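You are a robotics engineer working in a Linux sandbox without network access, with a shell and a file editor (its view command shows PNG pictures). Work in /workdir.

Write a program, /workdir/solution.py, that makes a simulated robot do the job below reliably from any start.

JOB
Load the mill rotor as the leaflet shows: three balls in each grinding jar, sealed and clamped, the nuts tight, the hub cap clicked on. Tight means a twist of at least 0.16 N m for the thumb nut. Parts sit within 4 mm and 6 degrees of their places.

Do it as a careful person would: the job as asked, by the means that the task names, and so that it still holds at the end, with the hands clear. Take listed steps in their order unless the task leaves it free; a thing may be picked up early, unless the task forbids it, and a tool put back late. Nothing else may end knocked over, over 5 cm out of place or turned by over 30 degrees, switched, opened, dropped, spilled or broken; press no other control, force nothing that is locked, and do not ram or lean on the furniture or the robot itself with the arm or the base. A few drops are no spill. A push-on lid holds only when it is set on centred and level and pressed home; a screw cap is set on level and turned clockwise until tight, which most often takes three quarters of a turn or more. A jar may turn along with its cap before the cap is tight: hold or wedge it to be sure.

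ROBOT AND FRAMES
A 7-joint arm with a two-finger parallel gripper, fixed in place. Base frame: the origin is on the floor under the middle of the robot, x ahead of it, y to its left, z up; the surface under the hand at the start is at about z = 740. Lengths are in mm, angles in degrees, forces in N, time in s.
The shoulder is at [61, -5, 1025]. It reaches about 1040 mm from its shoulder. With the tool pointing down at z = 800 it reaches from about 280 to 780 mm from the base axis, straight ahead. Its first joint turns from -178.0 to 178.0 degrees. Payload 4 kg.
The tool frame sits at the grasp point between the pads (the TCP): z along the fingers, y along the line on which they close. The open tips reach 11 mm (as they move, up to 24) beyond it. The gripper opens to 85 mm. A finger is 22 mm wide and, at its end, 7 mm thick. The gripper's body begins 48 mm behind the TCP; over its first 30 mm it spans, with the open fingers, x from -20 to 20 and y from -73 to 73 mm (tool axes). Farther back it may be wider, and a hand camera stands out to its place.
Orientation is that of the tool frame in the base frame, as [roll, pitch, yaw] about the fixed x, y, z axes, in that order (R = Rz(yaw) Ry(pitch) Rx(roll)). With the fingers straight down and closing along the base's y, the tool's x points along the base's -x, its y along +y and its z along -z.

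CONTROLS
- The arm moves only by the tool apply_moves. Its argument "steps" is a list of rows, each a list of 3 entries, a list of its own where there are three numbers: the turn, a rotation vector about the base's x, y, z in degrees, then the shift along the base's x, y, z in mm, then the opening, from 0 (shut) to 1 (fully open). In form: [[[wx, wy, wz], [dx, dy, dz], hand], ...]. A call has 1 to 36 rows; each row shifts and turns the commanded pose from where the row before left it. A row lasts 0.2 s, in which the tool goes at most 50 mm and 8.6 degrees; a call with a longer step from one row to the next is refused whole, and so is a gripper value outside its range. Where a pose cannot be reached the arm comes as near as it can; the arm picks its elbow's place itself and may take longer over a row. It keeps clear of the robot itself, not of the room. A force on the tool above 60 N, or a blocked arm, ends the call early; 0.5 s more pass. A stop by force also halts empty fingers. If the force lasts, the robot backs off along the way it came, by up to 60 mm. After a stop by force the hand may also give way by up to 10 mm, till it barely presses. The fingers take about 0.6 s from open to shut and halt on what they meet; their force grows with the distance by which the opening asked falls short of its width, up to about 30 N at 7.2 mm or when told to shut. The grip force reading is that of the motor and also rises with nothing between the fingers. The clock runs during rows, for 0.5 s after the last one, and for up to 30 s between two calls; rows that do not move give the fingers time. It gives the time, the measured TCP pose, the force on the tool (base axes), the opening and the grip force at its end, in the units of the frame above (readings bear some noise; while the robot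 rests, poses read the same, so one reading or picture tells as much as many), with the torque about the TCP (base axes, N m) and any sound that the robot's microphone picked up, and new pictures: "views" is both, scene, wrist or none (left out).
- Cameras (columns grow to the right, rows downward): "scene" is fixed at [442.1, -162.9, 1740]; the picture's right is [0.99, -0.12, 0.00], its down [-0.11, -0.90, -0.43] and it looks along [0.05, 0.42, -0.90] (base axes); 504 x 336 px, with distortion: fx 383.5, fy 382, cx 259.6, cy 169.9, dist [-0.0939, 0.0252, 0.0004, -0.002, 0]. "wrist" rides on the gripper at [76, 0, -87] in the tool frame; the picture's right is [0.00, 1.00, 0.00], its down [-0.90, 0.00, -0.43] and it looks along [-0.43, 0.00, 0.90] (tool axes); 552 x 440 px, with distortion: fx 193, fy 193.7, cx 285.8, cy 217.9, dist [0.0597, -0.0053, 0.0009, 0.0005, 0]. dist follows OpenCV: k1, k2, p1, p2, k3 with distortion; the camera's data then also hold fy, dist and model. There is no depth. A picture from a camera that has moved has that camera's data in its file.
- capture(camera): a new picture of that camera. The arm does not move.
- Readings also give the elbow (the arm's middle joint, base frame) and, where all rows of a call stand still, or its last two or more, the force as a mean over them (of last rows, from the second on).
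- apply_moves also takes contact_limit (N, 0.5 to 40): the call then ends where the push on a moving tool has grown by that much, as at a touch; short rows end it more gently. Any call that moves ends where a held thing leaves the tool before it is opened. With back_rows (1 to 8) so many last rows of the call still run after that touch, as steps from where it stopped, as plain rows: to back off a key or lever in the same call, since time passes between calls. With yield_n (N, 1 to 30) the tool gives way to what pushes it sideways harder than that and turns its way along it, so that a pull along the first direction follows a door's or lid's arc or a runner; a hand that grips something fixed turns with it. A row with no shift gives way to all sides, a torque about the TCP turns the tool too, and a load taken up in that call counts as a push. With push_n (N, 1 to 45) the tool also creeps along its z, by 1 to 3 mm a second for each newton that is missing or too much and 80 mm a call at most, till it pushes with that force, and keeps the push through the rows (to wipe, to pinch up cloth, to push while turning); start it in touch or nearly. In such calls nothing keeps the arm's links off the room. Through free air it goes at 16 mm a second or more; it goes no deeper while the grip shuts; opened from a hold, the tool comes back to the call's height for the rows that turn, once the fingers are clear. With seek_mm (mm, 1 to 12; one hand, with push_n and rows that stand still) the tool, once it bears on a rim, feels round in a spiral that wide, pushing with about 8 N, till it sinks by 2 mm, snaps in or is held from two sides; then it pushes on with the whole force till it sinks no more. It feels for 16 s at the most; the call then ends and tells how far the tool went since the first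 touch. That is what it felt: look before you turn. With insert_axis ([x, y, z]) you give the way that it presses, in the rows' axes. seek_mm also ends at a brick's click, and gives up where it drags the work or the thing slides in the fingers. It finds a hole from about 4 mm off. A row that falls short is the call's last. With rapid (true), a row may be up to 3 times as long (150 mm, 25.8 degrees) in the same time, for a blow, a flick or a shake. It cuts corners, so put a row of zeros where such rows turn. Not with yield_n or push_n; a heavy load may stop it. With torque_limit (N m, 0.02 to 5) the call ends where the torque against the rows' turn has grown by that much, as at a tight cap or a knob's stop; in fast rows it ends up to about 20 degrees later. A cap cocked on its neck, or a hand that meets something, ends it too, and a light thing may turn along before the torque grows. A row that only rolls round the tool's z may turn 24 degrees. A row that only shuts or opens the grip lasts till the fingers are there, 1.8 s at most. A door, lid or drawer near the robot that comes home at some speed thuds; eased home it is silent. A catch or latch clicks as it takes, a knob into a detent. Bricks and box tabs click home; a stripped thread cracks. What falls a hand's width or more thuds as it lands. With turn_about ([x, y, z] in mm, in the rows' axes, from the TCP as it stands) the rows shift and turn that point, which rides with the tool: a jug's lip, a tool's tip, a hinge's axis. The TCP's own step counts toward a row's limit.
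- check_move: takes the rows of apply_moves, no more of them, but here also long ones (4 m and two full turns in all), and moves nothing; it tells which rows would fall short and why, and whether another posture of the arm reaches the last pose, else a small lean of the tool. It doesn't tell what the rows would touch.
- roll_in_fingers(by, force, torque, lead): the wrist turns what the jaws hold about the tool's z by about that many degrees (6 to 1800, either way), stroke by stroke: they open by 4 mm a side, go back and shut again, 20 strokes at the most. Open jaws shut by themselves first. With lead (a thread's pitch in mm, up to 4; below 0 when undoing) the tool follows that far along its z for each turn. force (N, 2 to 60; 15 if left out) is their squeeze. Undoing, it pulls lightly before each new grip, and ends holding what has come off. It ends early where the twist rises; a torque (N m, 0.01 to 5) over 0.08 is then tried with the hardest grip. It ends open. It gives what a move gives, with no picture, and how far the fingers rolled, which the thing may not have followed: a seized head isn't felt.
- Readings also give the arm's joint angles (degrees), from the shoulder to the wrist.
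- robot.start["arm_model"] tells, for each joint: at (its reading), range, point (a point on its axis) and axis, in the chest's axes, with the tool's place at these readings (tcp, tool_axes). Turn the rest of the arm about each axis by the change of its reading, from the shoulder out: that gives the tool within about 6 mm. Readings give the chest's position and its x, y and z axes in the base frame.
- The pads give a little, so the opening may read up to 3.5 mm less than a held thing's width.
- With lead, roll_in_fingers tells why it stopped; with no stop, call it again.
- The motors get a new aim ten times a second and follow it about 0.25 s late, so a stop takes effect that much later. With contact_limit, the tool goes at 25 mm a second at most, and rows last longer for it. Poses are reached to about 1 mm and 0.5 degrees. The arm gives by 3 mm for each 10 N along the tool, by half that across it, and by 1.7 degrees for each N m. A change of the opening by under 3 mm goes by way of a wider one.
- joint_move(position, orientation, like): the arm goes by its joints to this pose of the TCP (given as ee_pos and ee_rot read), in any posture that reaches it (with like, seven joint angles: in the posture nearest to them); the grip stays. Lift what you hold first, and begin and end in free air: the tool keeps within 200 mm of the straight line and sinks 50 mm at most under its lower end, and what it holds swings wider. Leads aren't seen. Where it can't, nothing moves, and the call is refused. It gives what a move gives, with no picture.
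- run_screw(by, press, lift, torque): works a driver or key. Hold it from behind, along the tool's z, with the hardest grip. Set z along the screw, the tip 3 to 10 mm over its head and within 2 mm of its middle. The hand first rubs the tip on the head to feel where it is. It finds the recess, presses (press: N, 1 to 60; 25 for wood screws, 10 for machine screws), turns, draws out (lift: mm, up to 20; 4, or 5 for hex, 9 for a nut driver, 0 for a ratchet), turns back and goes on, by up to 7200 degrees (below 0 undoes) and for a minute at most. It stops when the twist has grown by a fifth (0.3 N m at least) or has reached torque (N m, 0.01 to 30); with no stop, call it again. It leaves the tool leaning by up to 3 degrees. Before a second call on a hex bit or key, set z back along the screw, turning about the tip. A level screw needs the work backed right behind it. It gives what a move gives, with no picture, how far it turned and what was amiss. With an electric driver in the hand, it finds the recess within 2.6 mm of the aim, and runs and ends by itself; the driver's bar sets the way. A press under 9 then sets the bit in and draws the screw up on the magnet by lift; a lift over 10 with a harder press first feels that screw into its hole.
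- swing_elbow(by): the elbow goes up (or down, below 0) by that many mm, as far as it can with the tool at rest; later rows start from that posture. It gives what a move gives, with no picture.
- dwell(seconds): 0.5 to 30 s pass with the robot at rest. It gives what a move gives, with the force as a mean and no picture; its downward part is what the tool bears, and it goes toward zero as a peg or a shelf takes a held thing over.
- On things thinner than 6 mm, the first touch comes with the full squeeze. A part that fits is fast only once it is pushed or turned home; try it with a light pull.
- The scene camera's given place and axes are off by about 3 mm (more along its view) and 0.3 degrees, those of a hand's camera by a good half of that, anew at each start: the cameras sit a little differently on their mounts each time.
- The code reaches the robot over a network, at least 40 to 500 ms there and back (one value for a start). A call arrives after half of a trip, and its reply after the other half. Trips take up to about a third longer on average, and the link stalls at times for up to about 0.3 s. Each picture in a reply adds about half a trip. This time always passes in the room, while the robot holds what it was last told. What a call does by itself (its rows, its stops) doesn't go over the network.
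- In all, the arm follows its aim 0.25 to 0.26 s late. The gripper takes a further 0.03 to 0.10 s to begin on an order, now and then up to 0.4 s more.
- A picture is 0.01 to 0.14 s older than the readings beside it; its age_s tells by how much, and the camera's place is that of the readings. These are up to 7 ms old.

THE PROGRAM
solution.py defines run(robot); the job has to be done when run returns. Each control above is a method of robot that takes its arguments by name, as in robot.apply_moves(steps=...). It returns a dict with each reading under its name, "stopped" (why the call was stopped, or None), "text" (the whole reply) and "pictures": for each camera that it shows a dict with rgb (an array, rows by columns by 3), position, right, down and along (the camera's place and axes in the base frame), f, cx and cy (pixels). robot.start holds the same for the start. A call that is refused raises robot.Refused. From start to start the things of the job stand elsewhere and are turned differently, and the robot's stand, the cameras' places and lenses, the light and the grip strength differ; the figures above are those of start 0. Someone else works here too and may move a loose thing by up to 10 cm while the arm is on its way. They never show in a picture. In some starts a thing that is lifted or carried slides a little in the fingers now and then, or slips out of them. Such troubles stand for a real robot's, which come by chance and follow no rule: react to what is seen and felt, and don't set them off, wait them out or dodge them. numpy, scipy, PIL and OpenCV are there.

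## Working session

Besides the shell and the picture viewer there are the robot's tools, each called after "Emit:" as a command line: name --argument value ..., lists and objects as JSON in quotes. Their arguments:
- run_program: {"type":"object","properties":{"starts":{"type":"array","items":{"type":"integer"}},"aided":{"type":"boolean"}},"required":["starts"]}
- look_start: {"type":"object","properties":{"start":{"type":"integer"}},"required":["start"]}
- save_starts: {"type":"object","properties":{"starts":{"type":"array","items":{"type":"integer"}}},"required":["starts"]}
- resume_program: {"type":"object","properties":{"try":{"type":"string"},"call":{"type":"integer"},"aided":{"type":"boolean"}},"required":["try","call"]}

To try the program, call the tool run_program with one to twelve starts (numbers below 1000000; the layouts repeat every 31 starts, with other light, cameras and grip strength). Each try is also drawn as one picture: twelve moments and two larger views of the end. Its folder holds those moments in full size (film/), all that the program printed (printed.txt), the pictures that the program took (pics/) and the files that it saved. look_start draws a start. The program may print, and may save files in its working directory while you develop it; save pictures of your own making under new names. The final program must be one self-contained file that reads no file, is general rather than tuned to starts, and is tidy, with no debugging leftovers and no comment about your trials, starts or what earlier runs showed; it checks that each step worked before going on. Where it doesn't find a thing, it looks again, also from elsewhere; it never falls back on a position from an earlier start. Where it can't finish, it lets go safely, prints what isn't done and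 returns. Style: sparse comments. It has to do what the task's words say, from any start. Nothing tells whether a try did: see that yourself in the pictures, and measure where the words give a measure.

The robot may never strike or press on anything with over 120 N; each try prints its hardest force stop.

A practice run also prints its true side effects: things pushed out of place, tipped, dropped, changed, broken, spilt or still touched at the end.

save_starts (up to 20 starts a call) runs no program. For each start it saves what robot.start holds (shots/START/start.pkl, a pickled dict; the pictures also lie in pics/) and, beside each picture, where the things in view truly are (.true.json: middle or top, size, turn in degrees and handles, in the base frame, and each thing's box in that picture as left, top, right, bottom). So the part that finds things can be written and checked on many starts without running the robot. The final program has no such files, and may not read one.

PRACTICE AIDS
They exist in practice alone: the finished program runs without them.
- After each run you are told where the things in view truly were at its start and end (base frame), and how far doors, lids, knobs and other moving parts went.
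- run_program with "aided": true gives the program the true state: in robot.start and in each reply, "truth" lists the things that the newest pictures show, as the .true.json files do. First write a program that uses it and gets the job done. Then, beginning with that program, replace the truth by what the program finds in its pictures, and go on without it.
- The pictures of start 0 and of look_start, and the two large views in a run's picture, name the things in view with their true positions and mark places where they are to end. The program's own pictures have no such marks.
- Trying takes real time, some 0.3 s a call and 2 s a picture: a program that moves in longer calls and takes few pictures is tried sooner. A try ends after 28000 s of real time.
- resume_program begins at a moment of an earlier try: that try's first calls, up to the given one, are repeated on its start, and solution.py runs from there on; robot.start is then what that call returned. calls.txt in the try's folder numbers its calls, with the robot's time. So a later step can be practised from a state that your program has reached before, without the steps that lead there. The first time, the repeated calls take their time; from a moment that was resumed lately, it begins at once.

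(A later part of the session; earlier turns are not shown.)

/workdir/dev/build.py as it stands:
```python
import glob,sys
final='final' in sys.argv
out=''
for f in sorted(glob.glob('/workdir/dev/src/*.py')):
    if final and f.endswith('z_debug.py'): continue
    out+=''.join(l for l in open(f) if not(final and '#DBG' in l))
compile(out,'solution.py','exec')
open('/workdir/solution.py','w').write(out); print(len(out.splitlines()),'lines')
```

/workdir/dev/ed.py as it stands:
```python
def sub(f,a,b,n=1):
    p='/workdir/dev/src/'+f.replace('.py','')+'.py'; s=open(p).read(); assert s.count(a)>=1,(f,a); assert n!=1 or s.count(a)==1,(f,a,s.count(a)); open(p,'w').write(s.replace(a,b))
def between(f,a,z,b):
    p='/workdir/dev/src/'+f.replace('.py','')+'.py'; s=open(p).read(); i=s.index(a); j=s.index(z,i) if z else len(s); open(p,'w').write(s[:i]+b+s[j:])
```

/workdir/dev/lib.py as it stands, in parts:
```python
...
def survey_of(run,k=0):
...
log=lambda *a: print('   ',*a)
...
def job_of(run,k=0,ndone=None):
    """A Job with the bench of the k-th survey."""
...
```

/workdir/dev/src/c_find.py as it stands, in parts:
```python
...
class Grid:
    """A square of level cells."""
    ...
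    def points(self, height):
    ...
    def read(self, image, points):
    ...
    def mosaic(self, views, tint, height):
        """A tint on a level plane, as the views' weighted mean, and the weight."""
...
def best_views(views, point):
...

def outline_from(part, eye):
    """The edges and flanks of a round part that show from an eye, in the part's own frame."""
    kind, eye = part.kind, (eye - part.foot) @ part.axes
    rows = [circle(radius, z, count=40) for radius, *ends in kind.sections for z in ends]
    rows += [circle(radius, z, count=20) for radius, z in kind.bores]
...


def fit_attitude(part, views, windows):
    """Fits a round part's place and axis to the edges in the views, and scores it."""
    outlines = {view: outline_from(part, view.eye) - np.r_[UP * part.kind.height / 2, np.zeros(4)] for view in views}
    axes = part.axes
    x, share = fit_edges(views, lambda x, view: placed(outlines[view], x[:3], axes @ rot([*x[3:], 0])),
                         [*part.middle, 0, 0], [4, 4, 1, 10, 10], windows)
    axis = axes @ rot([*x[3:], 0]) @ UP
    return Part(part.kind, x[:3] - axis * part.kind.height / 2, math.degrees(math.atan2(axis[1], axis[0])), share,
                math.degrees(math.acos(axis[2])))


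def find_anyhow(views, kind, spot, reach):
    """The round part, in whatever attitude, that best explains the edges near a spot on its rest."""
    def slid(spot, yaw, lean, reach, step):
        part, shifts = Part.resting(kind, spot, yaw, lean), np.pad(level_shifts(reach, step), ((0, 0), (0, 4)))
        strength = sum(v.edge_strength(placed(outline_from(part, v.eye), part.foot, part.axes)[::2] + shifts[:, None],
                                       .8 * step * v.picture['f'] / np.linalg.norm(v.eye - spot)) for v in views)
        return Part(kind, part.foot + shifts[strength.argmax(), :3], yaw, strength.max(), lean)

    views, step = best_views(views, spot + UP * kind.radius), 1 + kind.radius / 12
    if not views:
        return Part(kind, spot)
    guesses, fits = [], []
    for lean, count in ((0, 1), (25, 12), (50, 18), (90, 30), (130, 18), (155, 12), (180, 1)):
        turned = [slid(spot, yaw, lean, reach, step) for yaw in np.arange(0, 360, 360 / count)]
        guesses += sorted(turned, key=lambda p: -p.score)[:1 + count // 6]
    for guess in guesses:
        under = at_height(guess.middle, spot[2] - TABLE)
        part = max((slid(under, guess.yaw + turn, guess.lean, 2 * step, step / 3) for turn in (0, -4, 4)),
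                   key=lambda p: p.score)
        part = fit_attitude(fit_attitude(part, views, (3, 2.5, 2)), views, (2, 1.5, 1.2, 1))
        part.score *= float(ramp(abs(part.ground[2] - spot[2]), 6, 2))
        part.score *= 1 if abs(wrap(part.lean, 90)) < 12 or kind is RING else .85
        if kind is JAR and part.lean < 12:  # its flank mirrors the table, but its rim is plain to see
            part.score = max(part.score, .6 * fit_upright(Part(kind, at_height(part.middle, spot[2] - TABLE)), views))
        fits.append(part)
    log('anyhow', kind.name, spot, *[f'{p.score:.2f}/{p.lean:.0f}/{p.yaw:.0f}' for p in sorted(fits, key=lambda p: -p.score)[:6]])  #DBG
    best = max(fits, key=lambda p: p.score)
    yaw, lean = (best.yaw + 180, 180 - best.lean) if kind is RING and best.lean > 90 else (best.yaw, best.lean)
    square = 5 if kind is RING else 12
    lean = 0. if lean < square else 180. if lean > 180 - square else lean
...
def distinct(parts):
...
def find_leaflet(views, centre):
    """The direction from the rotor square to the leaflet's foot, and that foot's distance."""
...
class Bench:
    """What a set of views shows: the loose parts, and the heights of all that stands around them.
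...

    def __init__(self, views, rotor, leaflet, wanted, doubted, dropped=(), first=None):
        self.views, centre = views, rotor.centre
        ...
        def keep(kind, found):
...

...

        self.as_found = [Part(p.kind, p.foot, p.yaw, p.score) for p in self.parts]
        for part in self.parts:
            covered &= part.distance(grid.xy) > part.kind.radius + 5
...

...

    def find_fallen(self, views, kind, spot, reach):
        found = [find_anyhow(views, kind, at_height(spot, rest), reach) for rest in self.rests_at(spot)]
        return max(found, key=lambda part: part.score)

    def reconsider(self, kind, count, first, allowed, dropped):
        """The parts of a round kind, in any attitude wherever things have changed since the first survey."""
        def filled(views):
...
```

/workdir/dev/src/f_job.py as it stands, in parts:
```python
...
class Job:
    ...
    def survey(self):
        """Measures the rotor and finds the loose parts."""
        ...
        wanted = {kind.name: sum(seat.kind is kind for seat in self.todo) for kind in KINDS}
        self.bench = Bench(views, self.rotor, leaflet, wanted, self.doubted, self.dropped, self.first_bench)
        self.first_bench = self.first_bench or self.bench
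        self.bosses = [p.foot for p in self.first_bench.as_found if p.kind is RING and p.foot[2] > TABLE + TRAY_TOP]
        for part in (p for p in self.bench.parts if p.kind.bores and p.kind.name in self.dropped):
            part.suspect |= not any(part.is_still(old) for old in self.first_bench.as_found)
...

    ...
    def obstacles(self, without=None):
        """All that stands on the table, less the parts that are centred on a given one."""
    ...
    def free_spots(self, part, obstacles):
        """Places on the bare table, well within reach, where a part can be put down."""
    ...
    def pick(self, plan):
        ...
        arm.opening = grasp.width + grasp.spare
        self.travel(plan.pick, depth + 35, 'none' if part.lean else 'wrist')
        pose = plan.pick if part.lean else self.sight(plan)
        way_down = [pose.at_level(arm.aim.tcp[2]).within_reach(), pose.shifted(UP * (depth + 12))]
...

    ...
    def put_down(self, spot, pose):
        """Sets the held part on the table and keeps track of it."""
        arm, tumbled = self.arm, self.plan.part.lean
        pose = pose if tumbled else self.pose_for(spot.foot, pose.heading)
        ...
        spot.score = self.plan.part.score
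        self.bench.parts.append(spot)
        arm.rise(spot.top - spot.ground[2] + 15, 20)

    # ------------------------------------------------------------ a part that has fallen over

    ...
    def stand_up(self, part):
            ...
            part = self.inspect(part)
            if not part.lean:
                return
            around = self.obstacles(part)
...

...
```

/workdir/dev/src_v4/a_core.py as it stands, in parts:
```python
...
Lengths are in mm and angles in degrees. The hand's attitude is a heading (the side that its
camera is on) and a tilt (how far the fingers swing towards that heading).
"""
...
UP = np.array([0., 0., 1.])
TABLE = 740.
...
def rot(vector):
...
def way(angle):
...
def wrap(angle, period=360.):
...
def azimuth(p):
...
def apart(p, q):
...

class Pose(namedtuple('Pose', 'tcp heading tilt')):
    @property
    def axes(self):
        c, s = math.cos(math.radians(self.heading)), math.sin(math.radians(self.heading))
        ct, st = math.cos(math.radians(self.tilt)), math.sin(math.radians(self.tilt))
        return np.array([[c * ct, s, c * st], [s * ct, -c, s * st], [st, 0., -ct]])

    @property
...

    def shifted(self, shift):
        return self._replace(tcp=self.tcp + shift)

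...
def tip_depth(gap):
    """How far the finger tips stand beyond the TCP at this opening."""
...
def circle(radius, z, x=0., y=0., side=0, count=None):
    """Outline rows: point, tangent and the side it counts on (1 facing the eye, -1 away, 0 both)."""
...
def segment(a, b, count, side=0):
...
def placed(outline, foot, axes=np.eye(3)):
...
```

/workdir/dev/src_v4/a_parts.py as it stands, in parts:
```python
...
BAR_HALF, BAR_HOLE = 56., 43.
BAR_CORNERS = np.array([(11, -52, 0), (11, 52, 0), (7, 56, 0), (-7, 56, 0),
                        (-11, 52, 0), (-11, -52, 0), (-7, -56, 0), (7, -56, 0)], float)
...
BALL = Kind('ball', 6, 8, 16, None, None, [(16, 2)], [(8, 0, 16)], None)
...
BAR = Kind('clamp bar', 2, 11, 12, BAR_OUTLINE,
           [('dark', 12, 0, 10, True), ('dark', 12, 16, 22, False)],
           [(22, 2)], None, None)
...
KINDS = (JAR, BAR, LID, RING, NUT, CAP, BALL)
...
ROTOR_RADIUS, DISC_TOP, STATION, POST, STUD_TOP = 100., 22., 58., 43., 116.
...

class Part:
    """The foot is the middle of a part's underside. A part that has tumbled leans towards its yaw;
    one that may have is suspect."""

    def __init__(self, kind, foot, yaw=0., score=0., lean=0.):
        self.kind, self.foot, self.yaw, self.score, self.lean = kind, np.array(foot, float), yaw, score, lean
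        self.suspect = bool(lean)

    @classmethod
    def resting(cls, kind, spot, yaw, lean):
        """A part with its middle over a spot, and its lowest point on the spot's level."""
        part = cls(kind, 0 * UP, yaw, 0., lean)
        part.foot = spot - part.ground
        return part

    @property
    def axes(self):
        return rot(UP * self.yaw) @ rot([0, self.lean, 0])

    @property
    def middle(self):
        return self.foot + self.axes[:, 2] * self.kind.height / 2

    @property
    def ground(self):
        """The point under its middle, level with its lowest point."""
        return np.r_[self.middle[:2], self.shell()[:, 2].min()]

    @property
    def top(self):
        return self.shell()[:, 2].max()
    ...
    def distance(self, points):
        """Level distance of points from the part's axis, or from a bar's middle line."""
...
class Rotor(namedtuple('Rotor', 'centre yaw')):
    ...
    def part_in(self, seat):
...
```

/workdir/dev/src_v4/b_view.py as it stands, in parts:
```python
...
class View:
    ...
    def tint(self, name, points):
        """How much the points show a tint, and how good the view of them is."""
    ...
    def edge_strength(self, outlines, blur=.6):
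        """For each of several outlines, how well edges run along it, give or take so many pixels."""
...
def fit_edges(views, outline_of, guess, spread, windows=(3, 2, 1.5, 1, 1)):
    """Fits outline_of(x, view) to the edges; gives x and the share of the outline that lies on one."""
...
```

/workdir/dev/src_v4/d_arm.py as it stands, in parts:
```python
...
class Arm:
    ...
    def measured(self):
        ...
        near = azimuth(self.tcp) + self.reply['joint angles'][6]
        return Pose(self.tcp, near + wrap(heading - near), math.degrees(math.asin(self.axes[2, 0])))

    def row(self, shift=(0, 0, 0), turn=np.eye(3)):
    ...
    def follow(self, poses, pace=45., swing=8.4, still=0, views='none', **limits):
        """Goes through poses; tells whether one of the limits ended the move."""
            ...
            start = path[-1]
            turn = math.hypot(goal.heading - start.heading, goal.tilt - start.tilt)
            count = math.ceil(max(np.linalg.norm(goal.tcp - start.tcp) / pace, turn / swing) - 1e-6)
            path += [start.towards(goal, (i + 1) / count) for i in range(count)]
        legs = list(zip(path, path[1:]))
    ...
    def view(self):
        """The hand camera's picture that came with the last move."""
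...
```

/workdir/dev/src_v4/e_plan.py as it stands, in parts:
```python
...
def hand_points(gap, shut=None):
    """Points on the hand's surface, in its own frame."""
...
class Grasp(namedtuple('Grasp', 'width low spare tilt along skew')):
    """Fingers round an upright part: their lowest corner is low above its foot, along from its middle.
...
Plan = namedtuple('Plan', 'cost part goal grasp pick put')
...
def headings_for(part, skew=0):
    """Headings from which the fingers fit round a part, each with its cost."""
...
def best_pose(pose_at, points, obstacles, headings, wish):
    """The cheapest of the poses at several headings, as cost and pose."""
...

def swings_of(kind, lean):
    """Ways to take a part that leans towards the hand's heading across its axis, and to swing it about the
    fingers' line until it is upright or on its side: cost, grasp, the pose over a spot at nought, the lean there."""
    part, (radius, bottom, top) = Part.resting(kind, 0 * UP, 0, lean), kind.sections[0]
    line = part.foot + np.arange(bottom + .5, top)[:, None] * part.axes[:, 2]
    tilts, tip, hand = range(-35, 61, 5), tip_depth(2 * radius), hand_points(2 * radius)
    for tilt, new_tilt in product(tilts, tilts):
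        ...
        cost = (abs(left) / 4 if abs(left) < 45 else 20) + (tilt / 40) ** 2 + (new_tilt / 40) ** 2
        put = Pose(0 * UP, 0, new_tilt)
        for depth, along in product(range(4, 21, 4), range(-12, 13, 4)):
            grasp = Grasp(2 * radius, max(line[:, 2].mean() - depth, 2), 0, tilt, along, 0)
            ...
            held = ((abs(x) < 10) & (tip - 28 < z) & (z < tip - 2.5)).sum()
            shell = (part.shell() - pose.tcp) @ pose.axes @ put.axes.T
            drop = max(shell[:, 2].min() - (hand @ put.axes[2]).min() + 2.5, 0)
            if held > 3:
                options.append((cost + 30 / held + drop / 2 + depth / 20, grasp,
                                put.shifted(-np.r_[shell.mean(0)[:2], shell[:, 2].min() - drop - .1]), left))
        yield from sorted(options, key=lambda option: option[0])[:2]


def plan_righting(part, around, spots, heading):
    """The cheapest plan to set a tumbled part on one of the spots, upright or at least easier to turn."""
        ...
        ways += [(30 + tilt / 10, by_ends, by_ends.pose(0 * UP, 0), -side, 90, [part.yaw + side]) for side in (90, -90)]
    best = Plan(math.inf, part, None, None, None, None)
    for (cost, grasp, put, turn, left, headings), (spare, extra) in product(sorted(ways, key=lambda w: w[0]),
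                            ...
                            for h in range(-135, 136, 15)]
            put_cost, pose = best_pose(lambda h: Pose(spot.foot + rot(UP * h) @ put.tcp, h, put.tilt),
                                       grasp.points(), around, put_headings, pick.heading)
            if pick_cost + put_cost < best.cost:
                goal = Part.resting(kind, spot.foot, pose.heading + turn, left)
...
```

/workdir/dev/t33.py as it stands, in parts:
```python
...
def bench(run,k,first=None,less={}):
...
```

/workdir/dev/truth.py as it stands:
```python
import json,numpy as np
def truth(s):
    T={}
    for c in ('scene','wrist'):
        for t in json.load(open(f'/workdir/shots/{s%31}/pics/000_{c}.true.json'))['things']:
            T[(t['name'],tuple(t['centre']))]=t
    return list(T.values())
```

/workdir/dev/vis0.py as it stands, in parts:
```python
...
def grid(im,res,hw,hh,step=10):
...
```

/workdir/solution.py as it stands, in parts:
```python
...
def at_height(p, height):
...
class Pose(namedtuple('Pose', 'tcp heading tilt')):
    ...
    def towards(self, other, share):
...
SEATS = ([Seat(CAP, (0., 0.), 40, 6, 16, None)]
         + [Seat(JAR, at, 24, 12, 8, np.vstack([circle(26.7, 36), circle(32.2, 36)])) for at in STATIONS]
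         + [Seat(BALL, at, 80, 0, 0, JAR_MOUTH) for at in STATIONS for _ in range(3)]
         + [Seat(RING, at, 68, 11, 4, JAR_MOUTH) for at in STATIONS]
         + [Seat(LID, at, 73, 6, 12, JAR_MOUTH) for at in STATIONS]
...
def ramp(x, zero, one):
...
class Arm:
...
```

```bash
cd /workdir/dev; cat > e11.py <<'E'
from ed import *
# --- bank in Pose
sub('a_core',"""camera is on) and a tilt (how far the fingers swing towards that heading).""","""camera is on), a tilt (how far the fingers swing towards that heading) and a bank about the heading.""")
sub('a_core',"class Pose(namedtuple('Pose', 'tcp heading tilt')):","class Pose(namedtuple('Pose', 'tcp heading tilt bank', defaults=[0.])):")
sub('a_core',"""        return np.array([[c * ct, s, c * st], [s * ct, -c, s * st], [st, 0., -ct]])
""","""        axes = np.array([[c * ct, s, c * st], [s * ct, -c, s * st], [st, 0., -ct]])
        return rot(self.bank * way(self.heading)) @ axes if self.bank else axes
""")
sub('a_core',"""    def shifted(self, shift):
        return self._replace""","""    def turn_to(self, other):
        return math.dist(self[1:], other[1:])

    def shifted(self, shift):
        return self._replace""")
sub('d_arm',"""        return Pose(self.tcp, near + wrap(heading - near), math.degrees(math.asin(self.axes[2, 0])))
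""","""        x, y, z = self.axes[2]
        return Pose(self.tcp, near + wrap(heading - near), math.degrees(math.atan2(x, -z)), -math.degrees(math.asin(y)))
""")
sub('d_arm',"""            turn = math.hypot(goal.heading - start.heading, goal.tilt - start.tilt)
            count = math.ceil(max(np.linalg.norm(goal.tcp - start.tcp) / pace, turn / swing) - 1e-6)
""","""            count = math.ceil(max(np.linalg.norm(goal.tcp - start.tcp) / pace, start.turn_to(goal) / swing) - 1e-6)
""")
sub('e_plan',"""        turn = math.hypot(goal.heading - start.heading, goal.tilt - start.tilt)
        count = math.ceil(max(apart(start.tcp, goal.tcp) / 10, turn / 5, 1))
""","""        count = math.ceil(max(apart(start.tcp, goal.tcp) / 10, start.turn_to(goal) / 5, 1))
""")
# --- pitch in Part
between('a_parts',"class Part:","    @property\n    def middle",'''class Part:
    """The foot is the middle of a part's underside. A part that has tumbled leans towards its yaw,
    and a bar may pitch along its length as well; one that may have tumbled is suspect."""

    def __init__(self, kind, foot, yaw=0., score=0., lean=0., pitch=0.):
        self.kind, self.foot, self.score = kind, np.array(foot, float), score
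        self.yaw, self.lean, self.pitch = yaw, lean, pitch
        self.suspect = self.tumbled = bool(lean or pitch)

    @classmethod
    def resting(cls, kind, spot, yaw, lean, pitch=0.):
        """A part with its middle over a spot, and its lowest point on the spot's level."""
        part = cls(kind, 0 * UP, yaw, 0., lean, pitch)
        part.foot = spot - part.ground
        return part

    @classmethod
    def centred(cls, kind, middle, axes, score=0.):
        """A part with its middle on a point, and with these axes."""
        x, y, z = axes[:, 2]
        yaw, pitch, lean = math.degrees(math.atan2(y, x)), 0., math.degrees(math.atan2(math.hypot(x, y), z))
        if kind is BAR:
            yaw, pitch, lean = Rotation.from_matrix(axes).as_euler('ZXY', degrees=True)
        return cls(kind, middle - axes[:, 2] * kind.height / 2, yaw, score, lean, pitch)

    @property
    def axes(self):
        return Rotation.from_euler('ZXY', [self.yaw, self.pitch, self.lean], degrees=True).as_matrix()

''')
# --- outlines
sub('c_find','''def outline_from(part, eye):
    """The edges and flanks of a round part that show from an eye, in the part's own frame."""
    kind, eye = part.kind, (eye - part.foot) @ part.axes
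''','''def bar_outline_from(eye):
    """The edges of those faces of a bar that are turned towards an eye."""
    corners, levels, rows = BAR_CORNERS[[0, 1, 2, 3, 4, 5, 6, 7]], (0, BAR.height), []
    shown = [z for z in levels if (eye[2] - z) * (z - BAR.height / 2) > 0]
    for a, b in zip(corners, np.roll(corners, -1, 0)):
        facing = np.cross(b - a, eye - a)[2] < 0
        count = round(np.linalg.norm(b - a) / 3)
        rows += [segment(a + z * UP, b + z * UP, count) for z in (levels if facing else shown)]
    return np.vstack(rows + [circle(5.1, z, 0, y) for z in shown for y in (-BAR_HOLE, BAR_HOLE)])


def outline_from(part, eye):
    """The edges and flanks of a part that show from an eye, in the part's own frame."""
    kind, eye = part.kind, (eye - part.foot) @ part.axes
    if kind is BAR:
        return bar_outline_from(eye)
''')
between('c_find',"def fit_attitude","def find_anyhow",'''def fit_attitude(part, views, windows):
    """Fits a part's place and axes to the edges in the views, and scores it."""
    outlines = {view: outline_from(part, view.eye) - np.r_[UP * part.kind.height / 2, np.zeros(4)] for view in views}
    axes, spread = part.axes, [4, 4, 4, 10, 10, 10] if part.kind is BAR else [4, 4, 1, 10, 10, .01]
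    x, share = fit_edges(views, lambda x, view: placed(outlines[view], x[:3], axes @ rot(x[3:])),
                         [*part.middle, 0, 0, 0], spread, windows)
    return Part.centred(part.kind, x[:3], axes @ rot(x[3:]), share)


def dark_lines(views, grid, allowed, most):
    """Rough guesses of bars: lines of their length through the space that looks dark from all sides."""
    dark = np.dstack([grid.mosaic(views, 'dark', height)[0] * allowed for height in np.arange(0, 130, grid.cell)])
    cells = np.argwhere(dark[..., 1:] > .55) + [0, 0, 1]
    inside = [(0, y, 0) for y in range(-48, 49, 12)]
    outside = [(x, y, 0) for x in (-22, 22) for y in (-36, 0, 36)] + [(0, -68, 0), (0, 68, 0)] * 2
    attitudes = [Part(BAR, 0 * UP, yaw, pitch=pitch).axes for yaw in range(0, 180, 6) for pitch in range(-56, 57, 8)]
    scores = np.array([[ndimage.map_coordinates(dark, (cells[:, None] + probes @ axes.T / grid.cell).T, order=1).mean(0)
                        for probes in (inside, outside)] for axes in attitudes])
    scores = scores[:, 0] - scores[:, 1] - cells[:, 2] * grid.cell / 800
    middles, best, guesses = cells * grid.cell + [*grid.origin, TABLE], scores.max(0), []
    while len(guesses) < most and best.max(initial=0) > .25:
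        i = best.argmax()
        guesses.append(Part.centred(BAR, middles[i], attitudes[scores[:, i].argmax()], best[i]))
        best[guesses[-1].distance(middles) < 16] = 0
    return guesses


def find_bars_anyhow(views, grid, allowed, most):
    """Bars in whatever attitude and at whatever height, the likeliest first."""
    def refined(guess, lean):
        part = Part.centred(BAR, guess.middle, guess.axes @ rot([0, lean, 0]))
        shifts = np.array(list(product(range(-8, 9, 2), repeat=3))) @ part.axes.T
        strength = sum(v.edge_strength(placed(outline_from(part, v.eye), part.foot, part.axes)[::2]
                                       + np.pad(shifts, ((0, 0), (0, 4)))[:, None],
                                       2 * v.picture['f'] / np.linalg.norm(v.eye - part.foot)) for v in good)
        part.foot += shifts[strength.argmax()]
        return fit_attitude(fit_attitude(part, good, (5, 4, 3, 2)), good, (2, 1.5, 1.2, 1))

    found = []
    for guess in dark_lines(views, grid, allowed, most):
        good = best_views(views, guess.middle)
        if good:
            fits = [refined(guess, lean) for lean in (0, 45, 90, 135)]
            log('bar', guess.middle, round(guess.yaw), round(guess.pitch), round(guess.score, 2), *[f'{p.score:.2f}/{p.lean:.0f}/{p.pitch:.0f}/{p.ground[2]:.0f}' for p in fits])  #DBG
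            best = max(fits, key=lambda p: p.score)
            lean, pitch = (angle * (abs(angle) > least) for angle, least in ((wrap(best.lean, 180), 12), (best.pitch, 3)))
            found.append(Part.centred(BAR, best.middle, Part(BAR, 0 * UP, best.yaw, 0, lean, pitch).axes, best.score))
    return distinct(found)


''')
E
python3 e11.py && cat > t47.py <<'E'
from lib import *
for run,k in [a.split(':') for a in sys.argv[1:]]:
    V,B=survey_of(run,int(k)); t=time.time(); g=Grid(B['rotor'][0],400,4)
    j=job_of(run,int(k),0); t=time.time()
    allowed=j.bench.grid.read(j.bench.table&(j.bench.heights<60),g.xy)
    F=find_bars_anyhow(V,g,allowed,5); print(run,k,round(time.time()-t,1))
    for p in F: print('  ',p.middle,round(p.yaw),p.lean,p.pitch,round(p.score,2))
E
python3 t47.py 030_start61:1 030_start61:2 030_start61:0
```

```text
    tray (136, 80) 0.77 140 [478.   123.74]
    tray (146, 64) 0.82 132 [332.   275.74]
    bar [750.    61.74 744.  ] 150 0 0.97 0.75/3/0/739 0.44/33/1/736 0.36/77/-7/731 0.73/-179/0/739
    bar [678.    97.74 752.  ] 138 0 0.96 0.45/18/0/741 0.37/39/0/739 0.70/91/0/740 0.40/145/0/736
    bar [278.   197.74 788.  ] 60 -48 0.94 0.53/21/-45/741 0.41/34/-47/752 0.56/120/-58/740 0.31/134/-47/740
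    bar [986.    37.74 816.  ] 78 56 0.89 0.40/7/62/763 0.61/55/50/765 0.65/92/55/768 0.68/142/54/760
    bar [990.    61.74 792.  ] 72 48 0.87 0.96/33/51/744 0.92/34/51/736 0.63/85/50/746 0.63/122/52/756
030_start61 1 10.5
   [981.33  49.61 792.97] 73 33.21126868126699 50.86371898446853 0.96
   [745.3   62.65 745.4 ] 144 0.0 0.0 0.75
   [680.62 100.64 751.33] 136 -88.67771522735569 0.0 0.7
   [281.53 195.51 792.12] 70 -59.54419869431591 -57.777508452757544 0.56
    tray (136, 80) 0.78 140 [478.08 123.83]
    tray (146, 64) 0.82 132 [332.08 275.83]
    bar [678.08  97.83 752.  ] 138 0 0.96 0.42/17/0/741 0.38/39/0/739 0.72/91/0/740 0.38/146/0/736
    bar [274.08 201.83 784.  ] 30 48 0.92 0.49/17/37/748 0.32/42/45/739 0.54/110/43/736 0.32/125/38/737
    bar [986.08  37.83 816.  ] 78 56 0.89 0.46/5/60/767 0.61/55/50/768 0.66/92/54/768 0.60/142/54/761
    bar [882.08 -70.17 788.  ] 90 48 0.87 0.35/5/47/736 0.31/39/45/742 0.32/107/53/742 0.77/144/51/745
    bar [990.08  61.83 792.  ] 72 48 0.87 0.96/33/51/741 0.79/30/52/744 0.60/84/50/749 0.62/121/52/755
030_start61 2 11.1
   [983.84  48.84 790.02] 73 32.96508144439317 50.60027899798398 0.96
   [893.65 -67.39 793.63] 88 -35.57673134630098 50.683310335701734 0.77
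   [680.8  100.62 751.14] 136 -89.05087705478827 1.2722218725854067e-14 0.72
   [274.21 198.95 780.96] 32 -70.49228279479401 43.38404326638861 0.54
    tray (136, 80) 0.77 140 [477.97 123.73]
    tray (146, 64) 0.79 132 [331.97 273.73]
    bar [749.97  61.73 744.  ] 150 0 0.97 0.77/4/0/739 0.43/33/0/736 0.37/64/-7/715 0.73/-179/0/739
    bar [693.97  89.73 744.  ] 138 0 0.96 0.86/2/-0/740 0.53/24/-0/738 0.46/114/-0/726 0.56/161/-0/739
    bar [273.97 201.73 796.  ] 60 -56 0.91 0.54/25/-54/743 0.37/35/-50/758 0.38/95/-56/743 0.68/116/-55/738
    bar [989.97  37.73 812.  ] 90 56 0.88 0.55/-7/58/751 0.86/42/54/755 0.58/106/57/763 0.57/136/55/766
    bar [881.97 -70.27 788.  ] 90 48 0.86 0.48/-33/26/743 0.27/40/51/739 0.40/84/43/742 0.75/139/49/736
030_start61 0 12.3
   [995.52  41.46 806.26] 84 41.73935367527104 54.49496902943794 0.86
   [696.08  86.89 746.22] 136 0.0 0.0 0.86
   [745.52  62.45 745.46] 144 0.0 0.0 0.77
   [886.93 -68.52 784.04] 94 -41.146713915046846 49.22551431300089 0.75
   [277.82 216.05 788.92] 67 -63.99182772488622 -54.561846754748366 0.68
```

```bash
cd /workdir/dev; python3 t30.py 030_start61 1 985 48 780 80 /workdir/v/1.png; python3 t30.py 030_start61 1 280 197 780 80 /workdir/v/2.png; python3 t30.py 030_start61 1 890 -68 780 80 /workdir/v/3.png; python3 -c "
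import cv2,numpy as np
cv2.imwrite('/workdir/v/a.png',np.vstack([cv2.imread(f'/workdir/v/{i}.png')[:260,:1300] for i in (1,2,3)]))"
```

```text
(no output)
```

View /workdir/v/a.png

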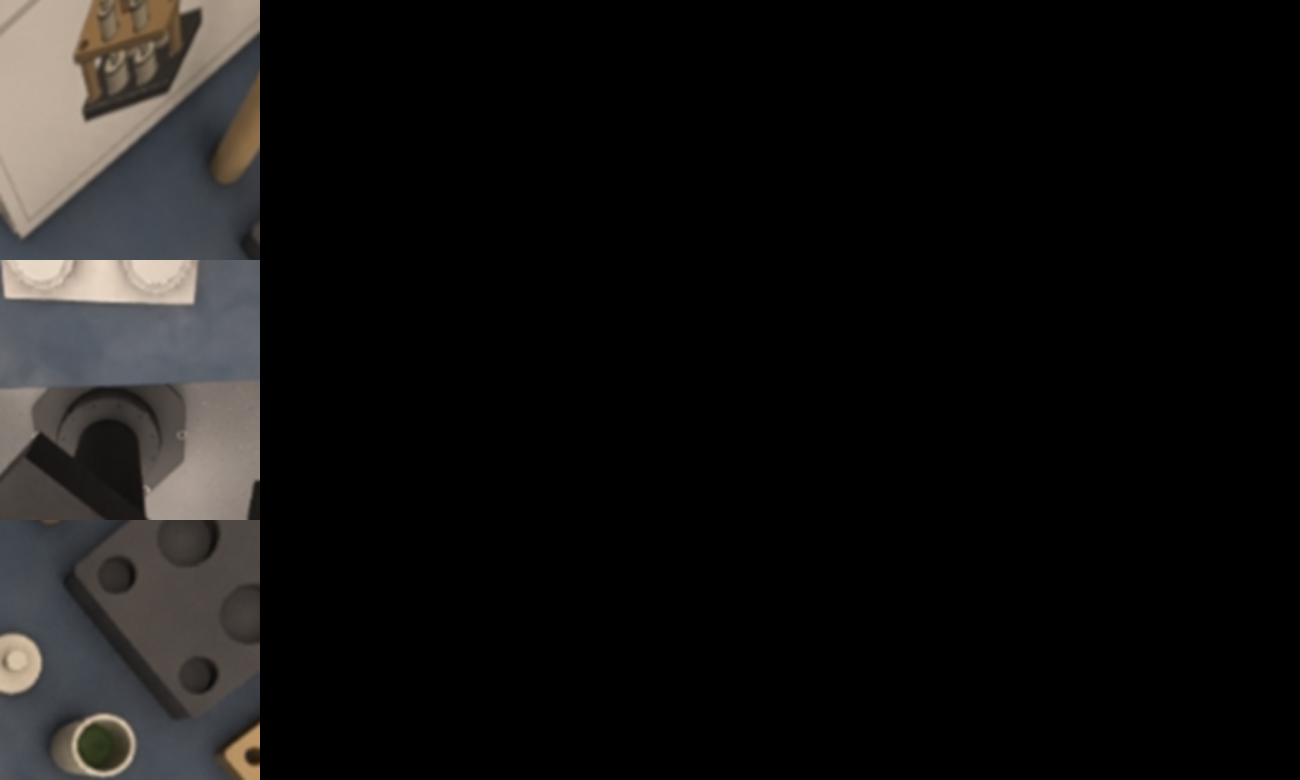

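```bash
cd /workdir/dev; cat > e12.py <<'E'
from ed import *
sub('c_find',"""    corners, levels, rows = BAR_CORNERS[[0, 1, 2, 3, 4, 5, 6, 7]], (0, BAR.height), []
""","""    levels, rows = (0, BAR.height), []
""")
sub('c_find',"zip(corners, np.roll(corners, -1, 0))","zip(BAR_CORNERS, np.roll(BAR_CORNERS, -1, 0))")
between('c_find',"def dark_lines","    inside = [(0, y, 0)",'''def dark_space(views, grid):
    """How dark each cell looks, level by level, where more than one view shows it so."""
    levels = []
    for height in np.arange(0, 130, grid.cell):
        shares, weights = np.array([v.tint('dark', grid.points(height)) for v in views]).swapaxes(0, 1)
        levels.append((shares * weights).sum(0) / (weights.sum(0) + 1e-6) * np.sort(shares * (weights > 0), 0)[-2])
    return np.dstack(levels)


def dark_lines(dark, grid, allowed, most):
    """Rough guesses of bars: lines of their length through dark space."""
    cells = np.argwhere((dark > .5) & allowed[..., None])
''')
sub('c_find',"def find_bars_anyhow(views, grid, allowed, most):","def find_bars_anyhow(views, dark, grid, allowed, most):")
sub('c_find',"dark_lines(views, grid, allowed, most):\n        good","dark_lines(dark, grid, allowed, most):\n        good")
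between('c_find',"            best = max(fits, key=lambda p: p.score)\n            lean, pitch","    return distinct(found)",'''            best = max(fits, key=lambda p: p.score)
            lean, pitch = wrap(best.lean, 180), best.pitch
            found.append(Part.resting(BAR, best.ground, best.yaw, lean * (abs(lean) > 10), pitch * (abs(pitch) > 3)))
            found[-1].score = best.score
''')
sub('c_find',"wanted, doubted, dropped=(), first=None):","wanted, doubted, dropped=(), fitted=(), first=None):")
sub('c_find',"""
        self.as_found = [""","""        if first and wanted[BAR.name]:
            keep(BAR, self.reconsider_bars(first, near | on_disc | (from_rotor < ROTOR_RADIUS), fitted))

        self.as_found = [""")
sub('c_find',"""    def find_fallen(self, views, kind, spot, reach):
""","""    def find_fallen(self, views, kind, spot, reach):
        if kind is BAR:
            grid = Grid(spot, 100, 4)
            near = np.linalg.norm(grid.xy - spot[:2], axis=-1) < reach
            return (find_bars_anyhow(views, dark_space(views, grid), grid, near, 1) + [Part(BAR, spot)])[0]
""")
sub('c_find',"""    def reconsider(self,""",'''    def reconsider_bars(self, first, allowed, fitted):
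        """The loose bars, in any attitude wherever it has got darker since the first survey."""
        found = [part for part in self.parts if part.kind is BAR]
        grid = Grid(self.grid.origin + 520, 440, 4)
        fixed = np.all([old.distance(grid.xy) > old.kind.radius + 12 for old in first.as_found], 0)
        gain = np.maximum(dark_space(self.views, grid) - fixed[..., None] * dark_space(first.views, grid), 0)
        return found + [part for part in find_bars_anyhow(self.views, gain, grid, self.grid.read(allowed, grid.xy), 4)
                        if all(np.linalg.norm(part.middle - other.middle) > 8 for other in fitted + found
                               if other in fitted or other.score > .6)]

    def reconsider(self,''')
sub('f_job',"""        self.bench = Bench(views, self.rotor, leaflet, wanted, self.doubted, self.dropped, self.first_bench)
""","""        fitted = [self.rotor.part_in(seat) for seat in self.done]
        self.bench = Bench(views, self.rotor, leaflet, wanted, self.doubted, self.dropped, fitted, self.first_bench)
""")
sub('f_job',"if p.kind.bores and p.kind.name in self.dropped","if p.kind is not BALL and p.kind.name in self.dropped")
sub('f_job',"'none' if part.lean else 'wrist'","'none' if part.tumbled else 'wrist'")
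sub('f_job',"plan.pick if part.lean else","plan.pick if part.tumbled else")
sub('f_job',"arm, tumbled = self.arm, self.plan.part.lean","arm, tumbled = self.arm, self.plan.part.tumbled")
sub('f_job',"            if not part.lean:\n                return","            if not part.tumbled:\n                return")
sub('f_job',"""        self.bench.parts.append(spot)
""","""        self.bench.parts.append(spot)
        if abs(pose.bank) > 5:
            arm.follow([arm.aim.shifted(-24 * arm.aim.axes[:, 2])], 6)
""")
# planning
between('e_plan',"def swings_of","    part, (radius",'''def laid_down(shell, width, put):
    """A pose moved so that the held shell is over the spot at nought and as low as the hand allows, and how high that is."""
    shell = shell @ put.axes.T
    drop = max(shell[:, 2].min() - (hand_points(width) @ put.axes[2]).min() + 2.5, 0)
    return put.shifted(-np.r_[shell.mean(0)[:2], shell[:, 2].min() - drop - .1]), drop


def swings_of(kind, lean):
    """Ways to take a part that leans towards the hand's heading across its axis, and to swing it about the
    fingers' line until it is upright or on its side: cost, grasp, the pose over a spot at nought, the lean there."""
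''')
sub('e_plan',"tilts, tip, hand = range(-35, 61, 5), tip_depth(2 * radius), hand_points(2 * radius)","tilts, tip = range(-35, 61, 5), tip_depth(2 * radius)")
sub('e_plan',"        put = Pose(0 * UP, 0, new_tilt)\n","")
between('e_plan',"            shell = (part.shell() - pose.tcp) @ pose.axes @ put.axes.T","        yield from",'''            if held > 3:
                put, drop = laid_down((part.shell() - pose.tcp) @ pose.axes, 2 * radius, Pose(0 * UP, 0, new_tilt))
                options.append((cost + 30 / held + drop / 2 + depth / 20, grasp, put, left))
''')
between('e_plan',"def plan_righting","    best = Plan(math.inf, part, None",'''def rightings_of_round(part):
    """Ways to right a part: cost, grasp, the pose over a spot at nought, its yaw and lean there, the headings to take it."""
    kind = part.kind
    sides = [(part.lean, [part.yaw]), (-part.lean, [part.yaw + 180])] if part.lean < 180 else [(180, range(0, 360, 10))]
    for lean, headings in sides:
        for cost, grasp, put, left in swings_of(kind, lean):
            yield cost, grasp, put, 0, left, headings
    for tilt, side in product(range(0, 41, 10), (90, -90)) if abs(part.lean - 90) < 15 else ():
        by_ends = Grasp(kind.height, max(kind.radius - 14, 2), 0, tilt, 0, 0)
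        yield 30 + tilt / 10, by_ends, by_ends.pose(0 * UP, 0), -side, 90, [part.yaw + side]


def rightings_of_bar(part):
    """The same for a bar. It is swung level; on its edge, it is banked until it falls on its face."""
    width, below, banks = (BAR.height, -1, (45, -45)) if abs(part.lean) > 45 else (2 * BAR.radius, 4, (0,))
    for side, tilt, along, bank in product((90, -90), range(-24, 49, 8), range(-45, 46, 15), banks):
        rise, lying = part.pitch * side / 90, Part.resting(BAR, 0 * UP, part.yaw, 90 * bool(bank), part.pitch)
        low = max(lying.middle[2] + along * math.tan(math.radians(rise)) - below, 2)
        grasp = Grasp(width, low, 0, tilt, along, 0)
        pose = grasp.pose(0 * UP, part.yaw + side)
        shell = (lying.shell() - pose.tcp) @ pose.axes
        if shell[:, 2].min() > -44 and abs(along) < 46 * math.cos(math.radians(rise)) and abs(tilt - rise) < 42:
            put, drop = laid_down(shell, width, Pose(0 * UP, 0, tilt - rise, bank))
            yield abs(along) / 8 + (abs(tilt) + abs(put.tilt)) / 20 + drop / 2, grasp, put, 90, 0, [pose.heading]


def plan_righting(part, around, spots, heading):
    """The cheapest plan to set a tumbled part on one of the spots, upright or at least easier to turn."""
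    kind, ground, middle = part.kind, part.ground, azimuth(part.foot)
    ways = rightings_of_bar(part) if kind is BAR else rightings_of_round(part)
''')
sub('e_plan',"""            put_cost, pose = best_pose(lambda h: Pose(spot.foot + rot(UP * h) @ put.tcp, h, put.tilt),
                                       grasp.points(), around, put_headings, pick.heading)
""","""            put_cost, pose = best_pose(lambda h: Pose(spot.foot + rot(UP * h) @ put.tcp, h, *put[2:]), grasp.points(),
                                       around, headings_for(spot) if kind is BAR else put_headings, pick.heading)
""")
E
python3 e12.py && python3 build.py && cat > t47.py <<'E'
from lib import *
for run,k,n in [a.split(':') for a in sys.argv[1:]]:
    n=int(n); first=job_of(run,0,0).bench; V,B=survey_of(run,int(k)); j=job_of(run,int(k),n); t=time.time()
    wanted={kind.name:sum(s.kind is kind for s in j.todo) for kind in KINDS}
    j.bench=Bench(V,j.rotor,find_leaflet(V[:3],j.rotor.centre),wanted,[],{BAR.name},[j.rotor.part_in(s) for s in j.done],first)
    print(run,k,round(time.time()-t,1))
    for p in j.bench.dbg[BAR.name]:
        print('  ',p.middle,round(p.yaw),round(p.lean),round(p.pitch),round(p.score,2))
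        if p.tumbled and p in j.bench.parts:
            t=time.time(); around=j.obstacles(p); plan=plan_righting(p,around,j.free_spots(p,around),20); print(round(plan.cost,1),plan.grasp,plan.pick,plan.put,round(time.time()-t,1))
E
python3 t47.py 030_start61:1:13 030_start61:2:14 030_start61:4:14 | grep -v tray
```

```text
1883 lines
    bar [750.    61.74 740.  ] 150 0 0.97 0.75/3/0/739 0.44/33/1/736 0.33/63/-6/716 0.74/-179/0/739
    bar [682.   101.74 752.  ] 138 0 0.97 0.44/18/1/741 0.37/39/0/739 0.70/91/0/740 0.39/145/0/736
    bar [722.    45.74 756.  ] 138 16 0.57 0.48/5/-0/739 0.33/34/0/736 0.26/75/3/730 0.40/169/-0/740
    bar [714.   101.74 824.  ] 138 8 0.54 0.16/-3/12/798 0.16/45/4/800 0.19/75/6/795 0.16/126/8/804
030_start61 1 17.0
   [745.05  62.84 746.  ] 144 0 0 0.79
   [680.66 100.66 751.05] 136 -89 0 0.7
5.3 Grasp(width=12, low=np.float64(12.000000000000005), spare=7, tilt=0, along=0, skew=0) Pose(tcp=array([680.66, 100.66, 776.68]), heading=np.float64(45.51167065047262), tilt=0, bank=0.0) Pose(tcp=array([434.13, 338.23, 770.33]), heading=101.08106623229907, tilt=np.float64(0.0), bank=-45) 0.4
   [259.35 192.95 746.  ] 45 0 0 0.24
   [708.24  98.21 812.48] 136 75 6 0.19
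    bar [678.08  97.83 752.  ] 138 0 0.97 0.42/17/0/741 0.38/39/0/739 0.72/91/0/740 0.38/146/0/736
    bar [586.08 189.83 836.  ] 48 0 0.86 0.52/-2/-0/835 0.60/9/-0/832 0.39/100/-1/833 0.45/135/-1/837
    bar [586.08 165.83 788.  ] 54 -48 0.71 0.24/9/-44/767 0.30/15/-51/755 0.17/85/-40/743 0.16/146/-40/754
    bar [678.08 121.83 796.  ] 102 56 0.51 0.21/1/57/739 0.17/41/55/739 0.26/106/47/736 0.35/129/54/741
030_start61 2 18.5
   [680.8  100.62 750.88] 136 -89 0 0.72
6.3 Grasp(width=12, low=np.float64(12.000000000000002), spare=7, tilt=0, along=0, skew=0) Pose(tcp=array([680.8 , 100.62, 776.54]), heading=np.float64(45.59440228357639), tilt=0, bank=0.0) Pose(tcp=array([432.23, 340.23, 770.33]), heading=101.39360222645345, tilt=np.float64(0.0), bank=-45) 0.4
   [269.76 182.42 746.  ] 45 0 0 0.25
    bar [681.91 101.8  752.  ] 138 0 0.96 0.30/-9/0/745 0.31/39/3/738 0.75/92/0/740 0.37/146/0/739
    bar [577.91 189.8  832.  ] 48 0 0.82 0.51/-8/-0/833 0.47/18/-0/833 0.33/101/0/822 0.41/151/0/832
    bar [ 917.91 -142.2   780.  ] 42 40 0.81 0.27/10/40/738 0.27/65/37/730 0.31/67/39/725 0.25/154/39/743
    bar [937.91 -54.2  776.  ] 48 48 0.8 0.29/28/51/720 0.33/40/49/743 0.55/87/26/754 0.35/145/47/716
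030_start61 4 19.7
   [680.71 100.35 750.95] 136 -88 0 0.75
6.3 Grasp(width=12, low=np.float64(12.0), spare=7, tilt=0, along=0, skew=0) Pose(tcp=array([680.71, 100.35, 776.52]), heading=np.float64(45.71775414128988), tilt=0, bank=0.0) Pose(tcp=array([434.04, 338.3 , 770.33]), heading=101.09303015443072, tilt=np.float64(0.0), bank=-45) 0.5
   [946.01 -48.93 787.23] 48 87 26 0.55
   [ 919.83 -141.15  766.79] 48 67 39 0.31
   [369.11  83.46 746.  ] 45 0 0 0.21
```

```bash
cd /workdir/dev; cat > e13.py <<'E'
from ed import *
sub('c_find',"""            found.append(Part.resting(BAR, best.ground, best.yaw, lean * (abs(lean) > 10), pitch * (abs(pitch) > 3)))
            found[-1].score = best.score
""","""            found.append(Part.resting(BAR, at_height(best.middle, max(best.ground[2] - TABLE, 0)), best.yaw,
                                      lean * (abs(lean) > 10), pitch * (abs(pitch) > 3)))
            found[-1].score = best.score * float(ramp(best.ground[2] - TABLE, -8, -3))
""")
E
python3 e13.py; cat > inject.py <<'E'

# ---- dev only: lets parts go on the way, to practise the recovery
_travel = Job.travel
def _drop_travel(self, pose, rise, views='none'):
    kind = self.plan.part.kind if self.held else None
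    if kind and views == 'wrist' and DROPS.get(kind.name, 0) > 0 and RNG.random() < CHANCE:
        DROPS[kind.name] -= 1
        arm = self.arm
        obstacles, body = self.obstacles(), self.body()
        poses = obstacles.route(arm.aim, obstacles.above(pose, body, rise), body)
        path = [arm.aim]
        for goal in poses:
            start = path[-1]
            count = math.ceil(max(np.linalg.norm(goal.tcp - start.tcp) / 40, start.turn_to(goal) / 8.4) - 1e-6)
            path += [start.towards(goal, (i + 1) / count) for i in range(count)]
        k = int(RNG.integers(min(3, len(path) - 1), len(path) + 1))
        path += [path[-1]] * 3
        rows = []
        for i, (a, b) in enumerate(list(zip(path, path[1:]))[:k + 1]):
            if i >= k - 1: arm.opening = self.plan.grasp.width + 8
            rows.append(arm.row(b.tcp - a.tcp, b.axes @ a.axes.T))
        arm.send(rows); arm.aim = path[len(rows)]
        log('DROP', kind.name, 'h', round(arm.tcp[2] - TABLE), 'from rotor', round(apart(arm.tcp, self.rotor.centre)), 'call', _N[1])
        arm.set_opening(0, 3)
        self.setbacks = Counter()
        raise Trouble('dropped')
    return _travel(self, pose, rise, views)
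Job.travel = _drop_travel

def run(robot):
    global RNG
    RNG = np.random.default_rng(int(abs(robot.start['ee_pos'][1]) * 10) + SEED)
    job = Job(robot)
    job.todo = [s for s in SEATS if s.kind.name not in SKIP]
    job.work()
    print('left', [s.kind.name for s in job.todo], DROPS)
E
python3 build.py; cat inject.py >> ../solution.py; echo "DROPS={'clamp bar':6}; CHANCE=.9; SEED=0; SKIP=('ball','seal ring','thumb nut'); MOST_SETBACKS=5; print=lambda *a: log('OUT',*a)" >> ../solution.py
```

```text
1884 lines
```

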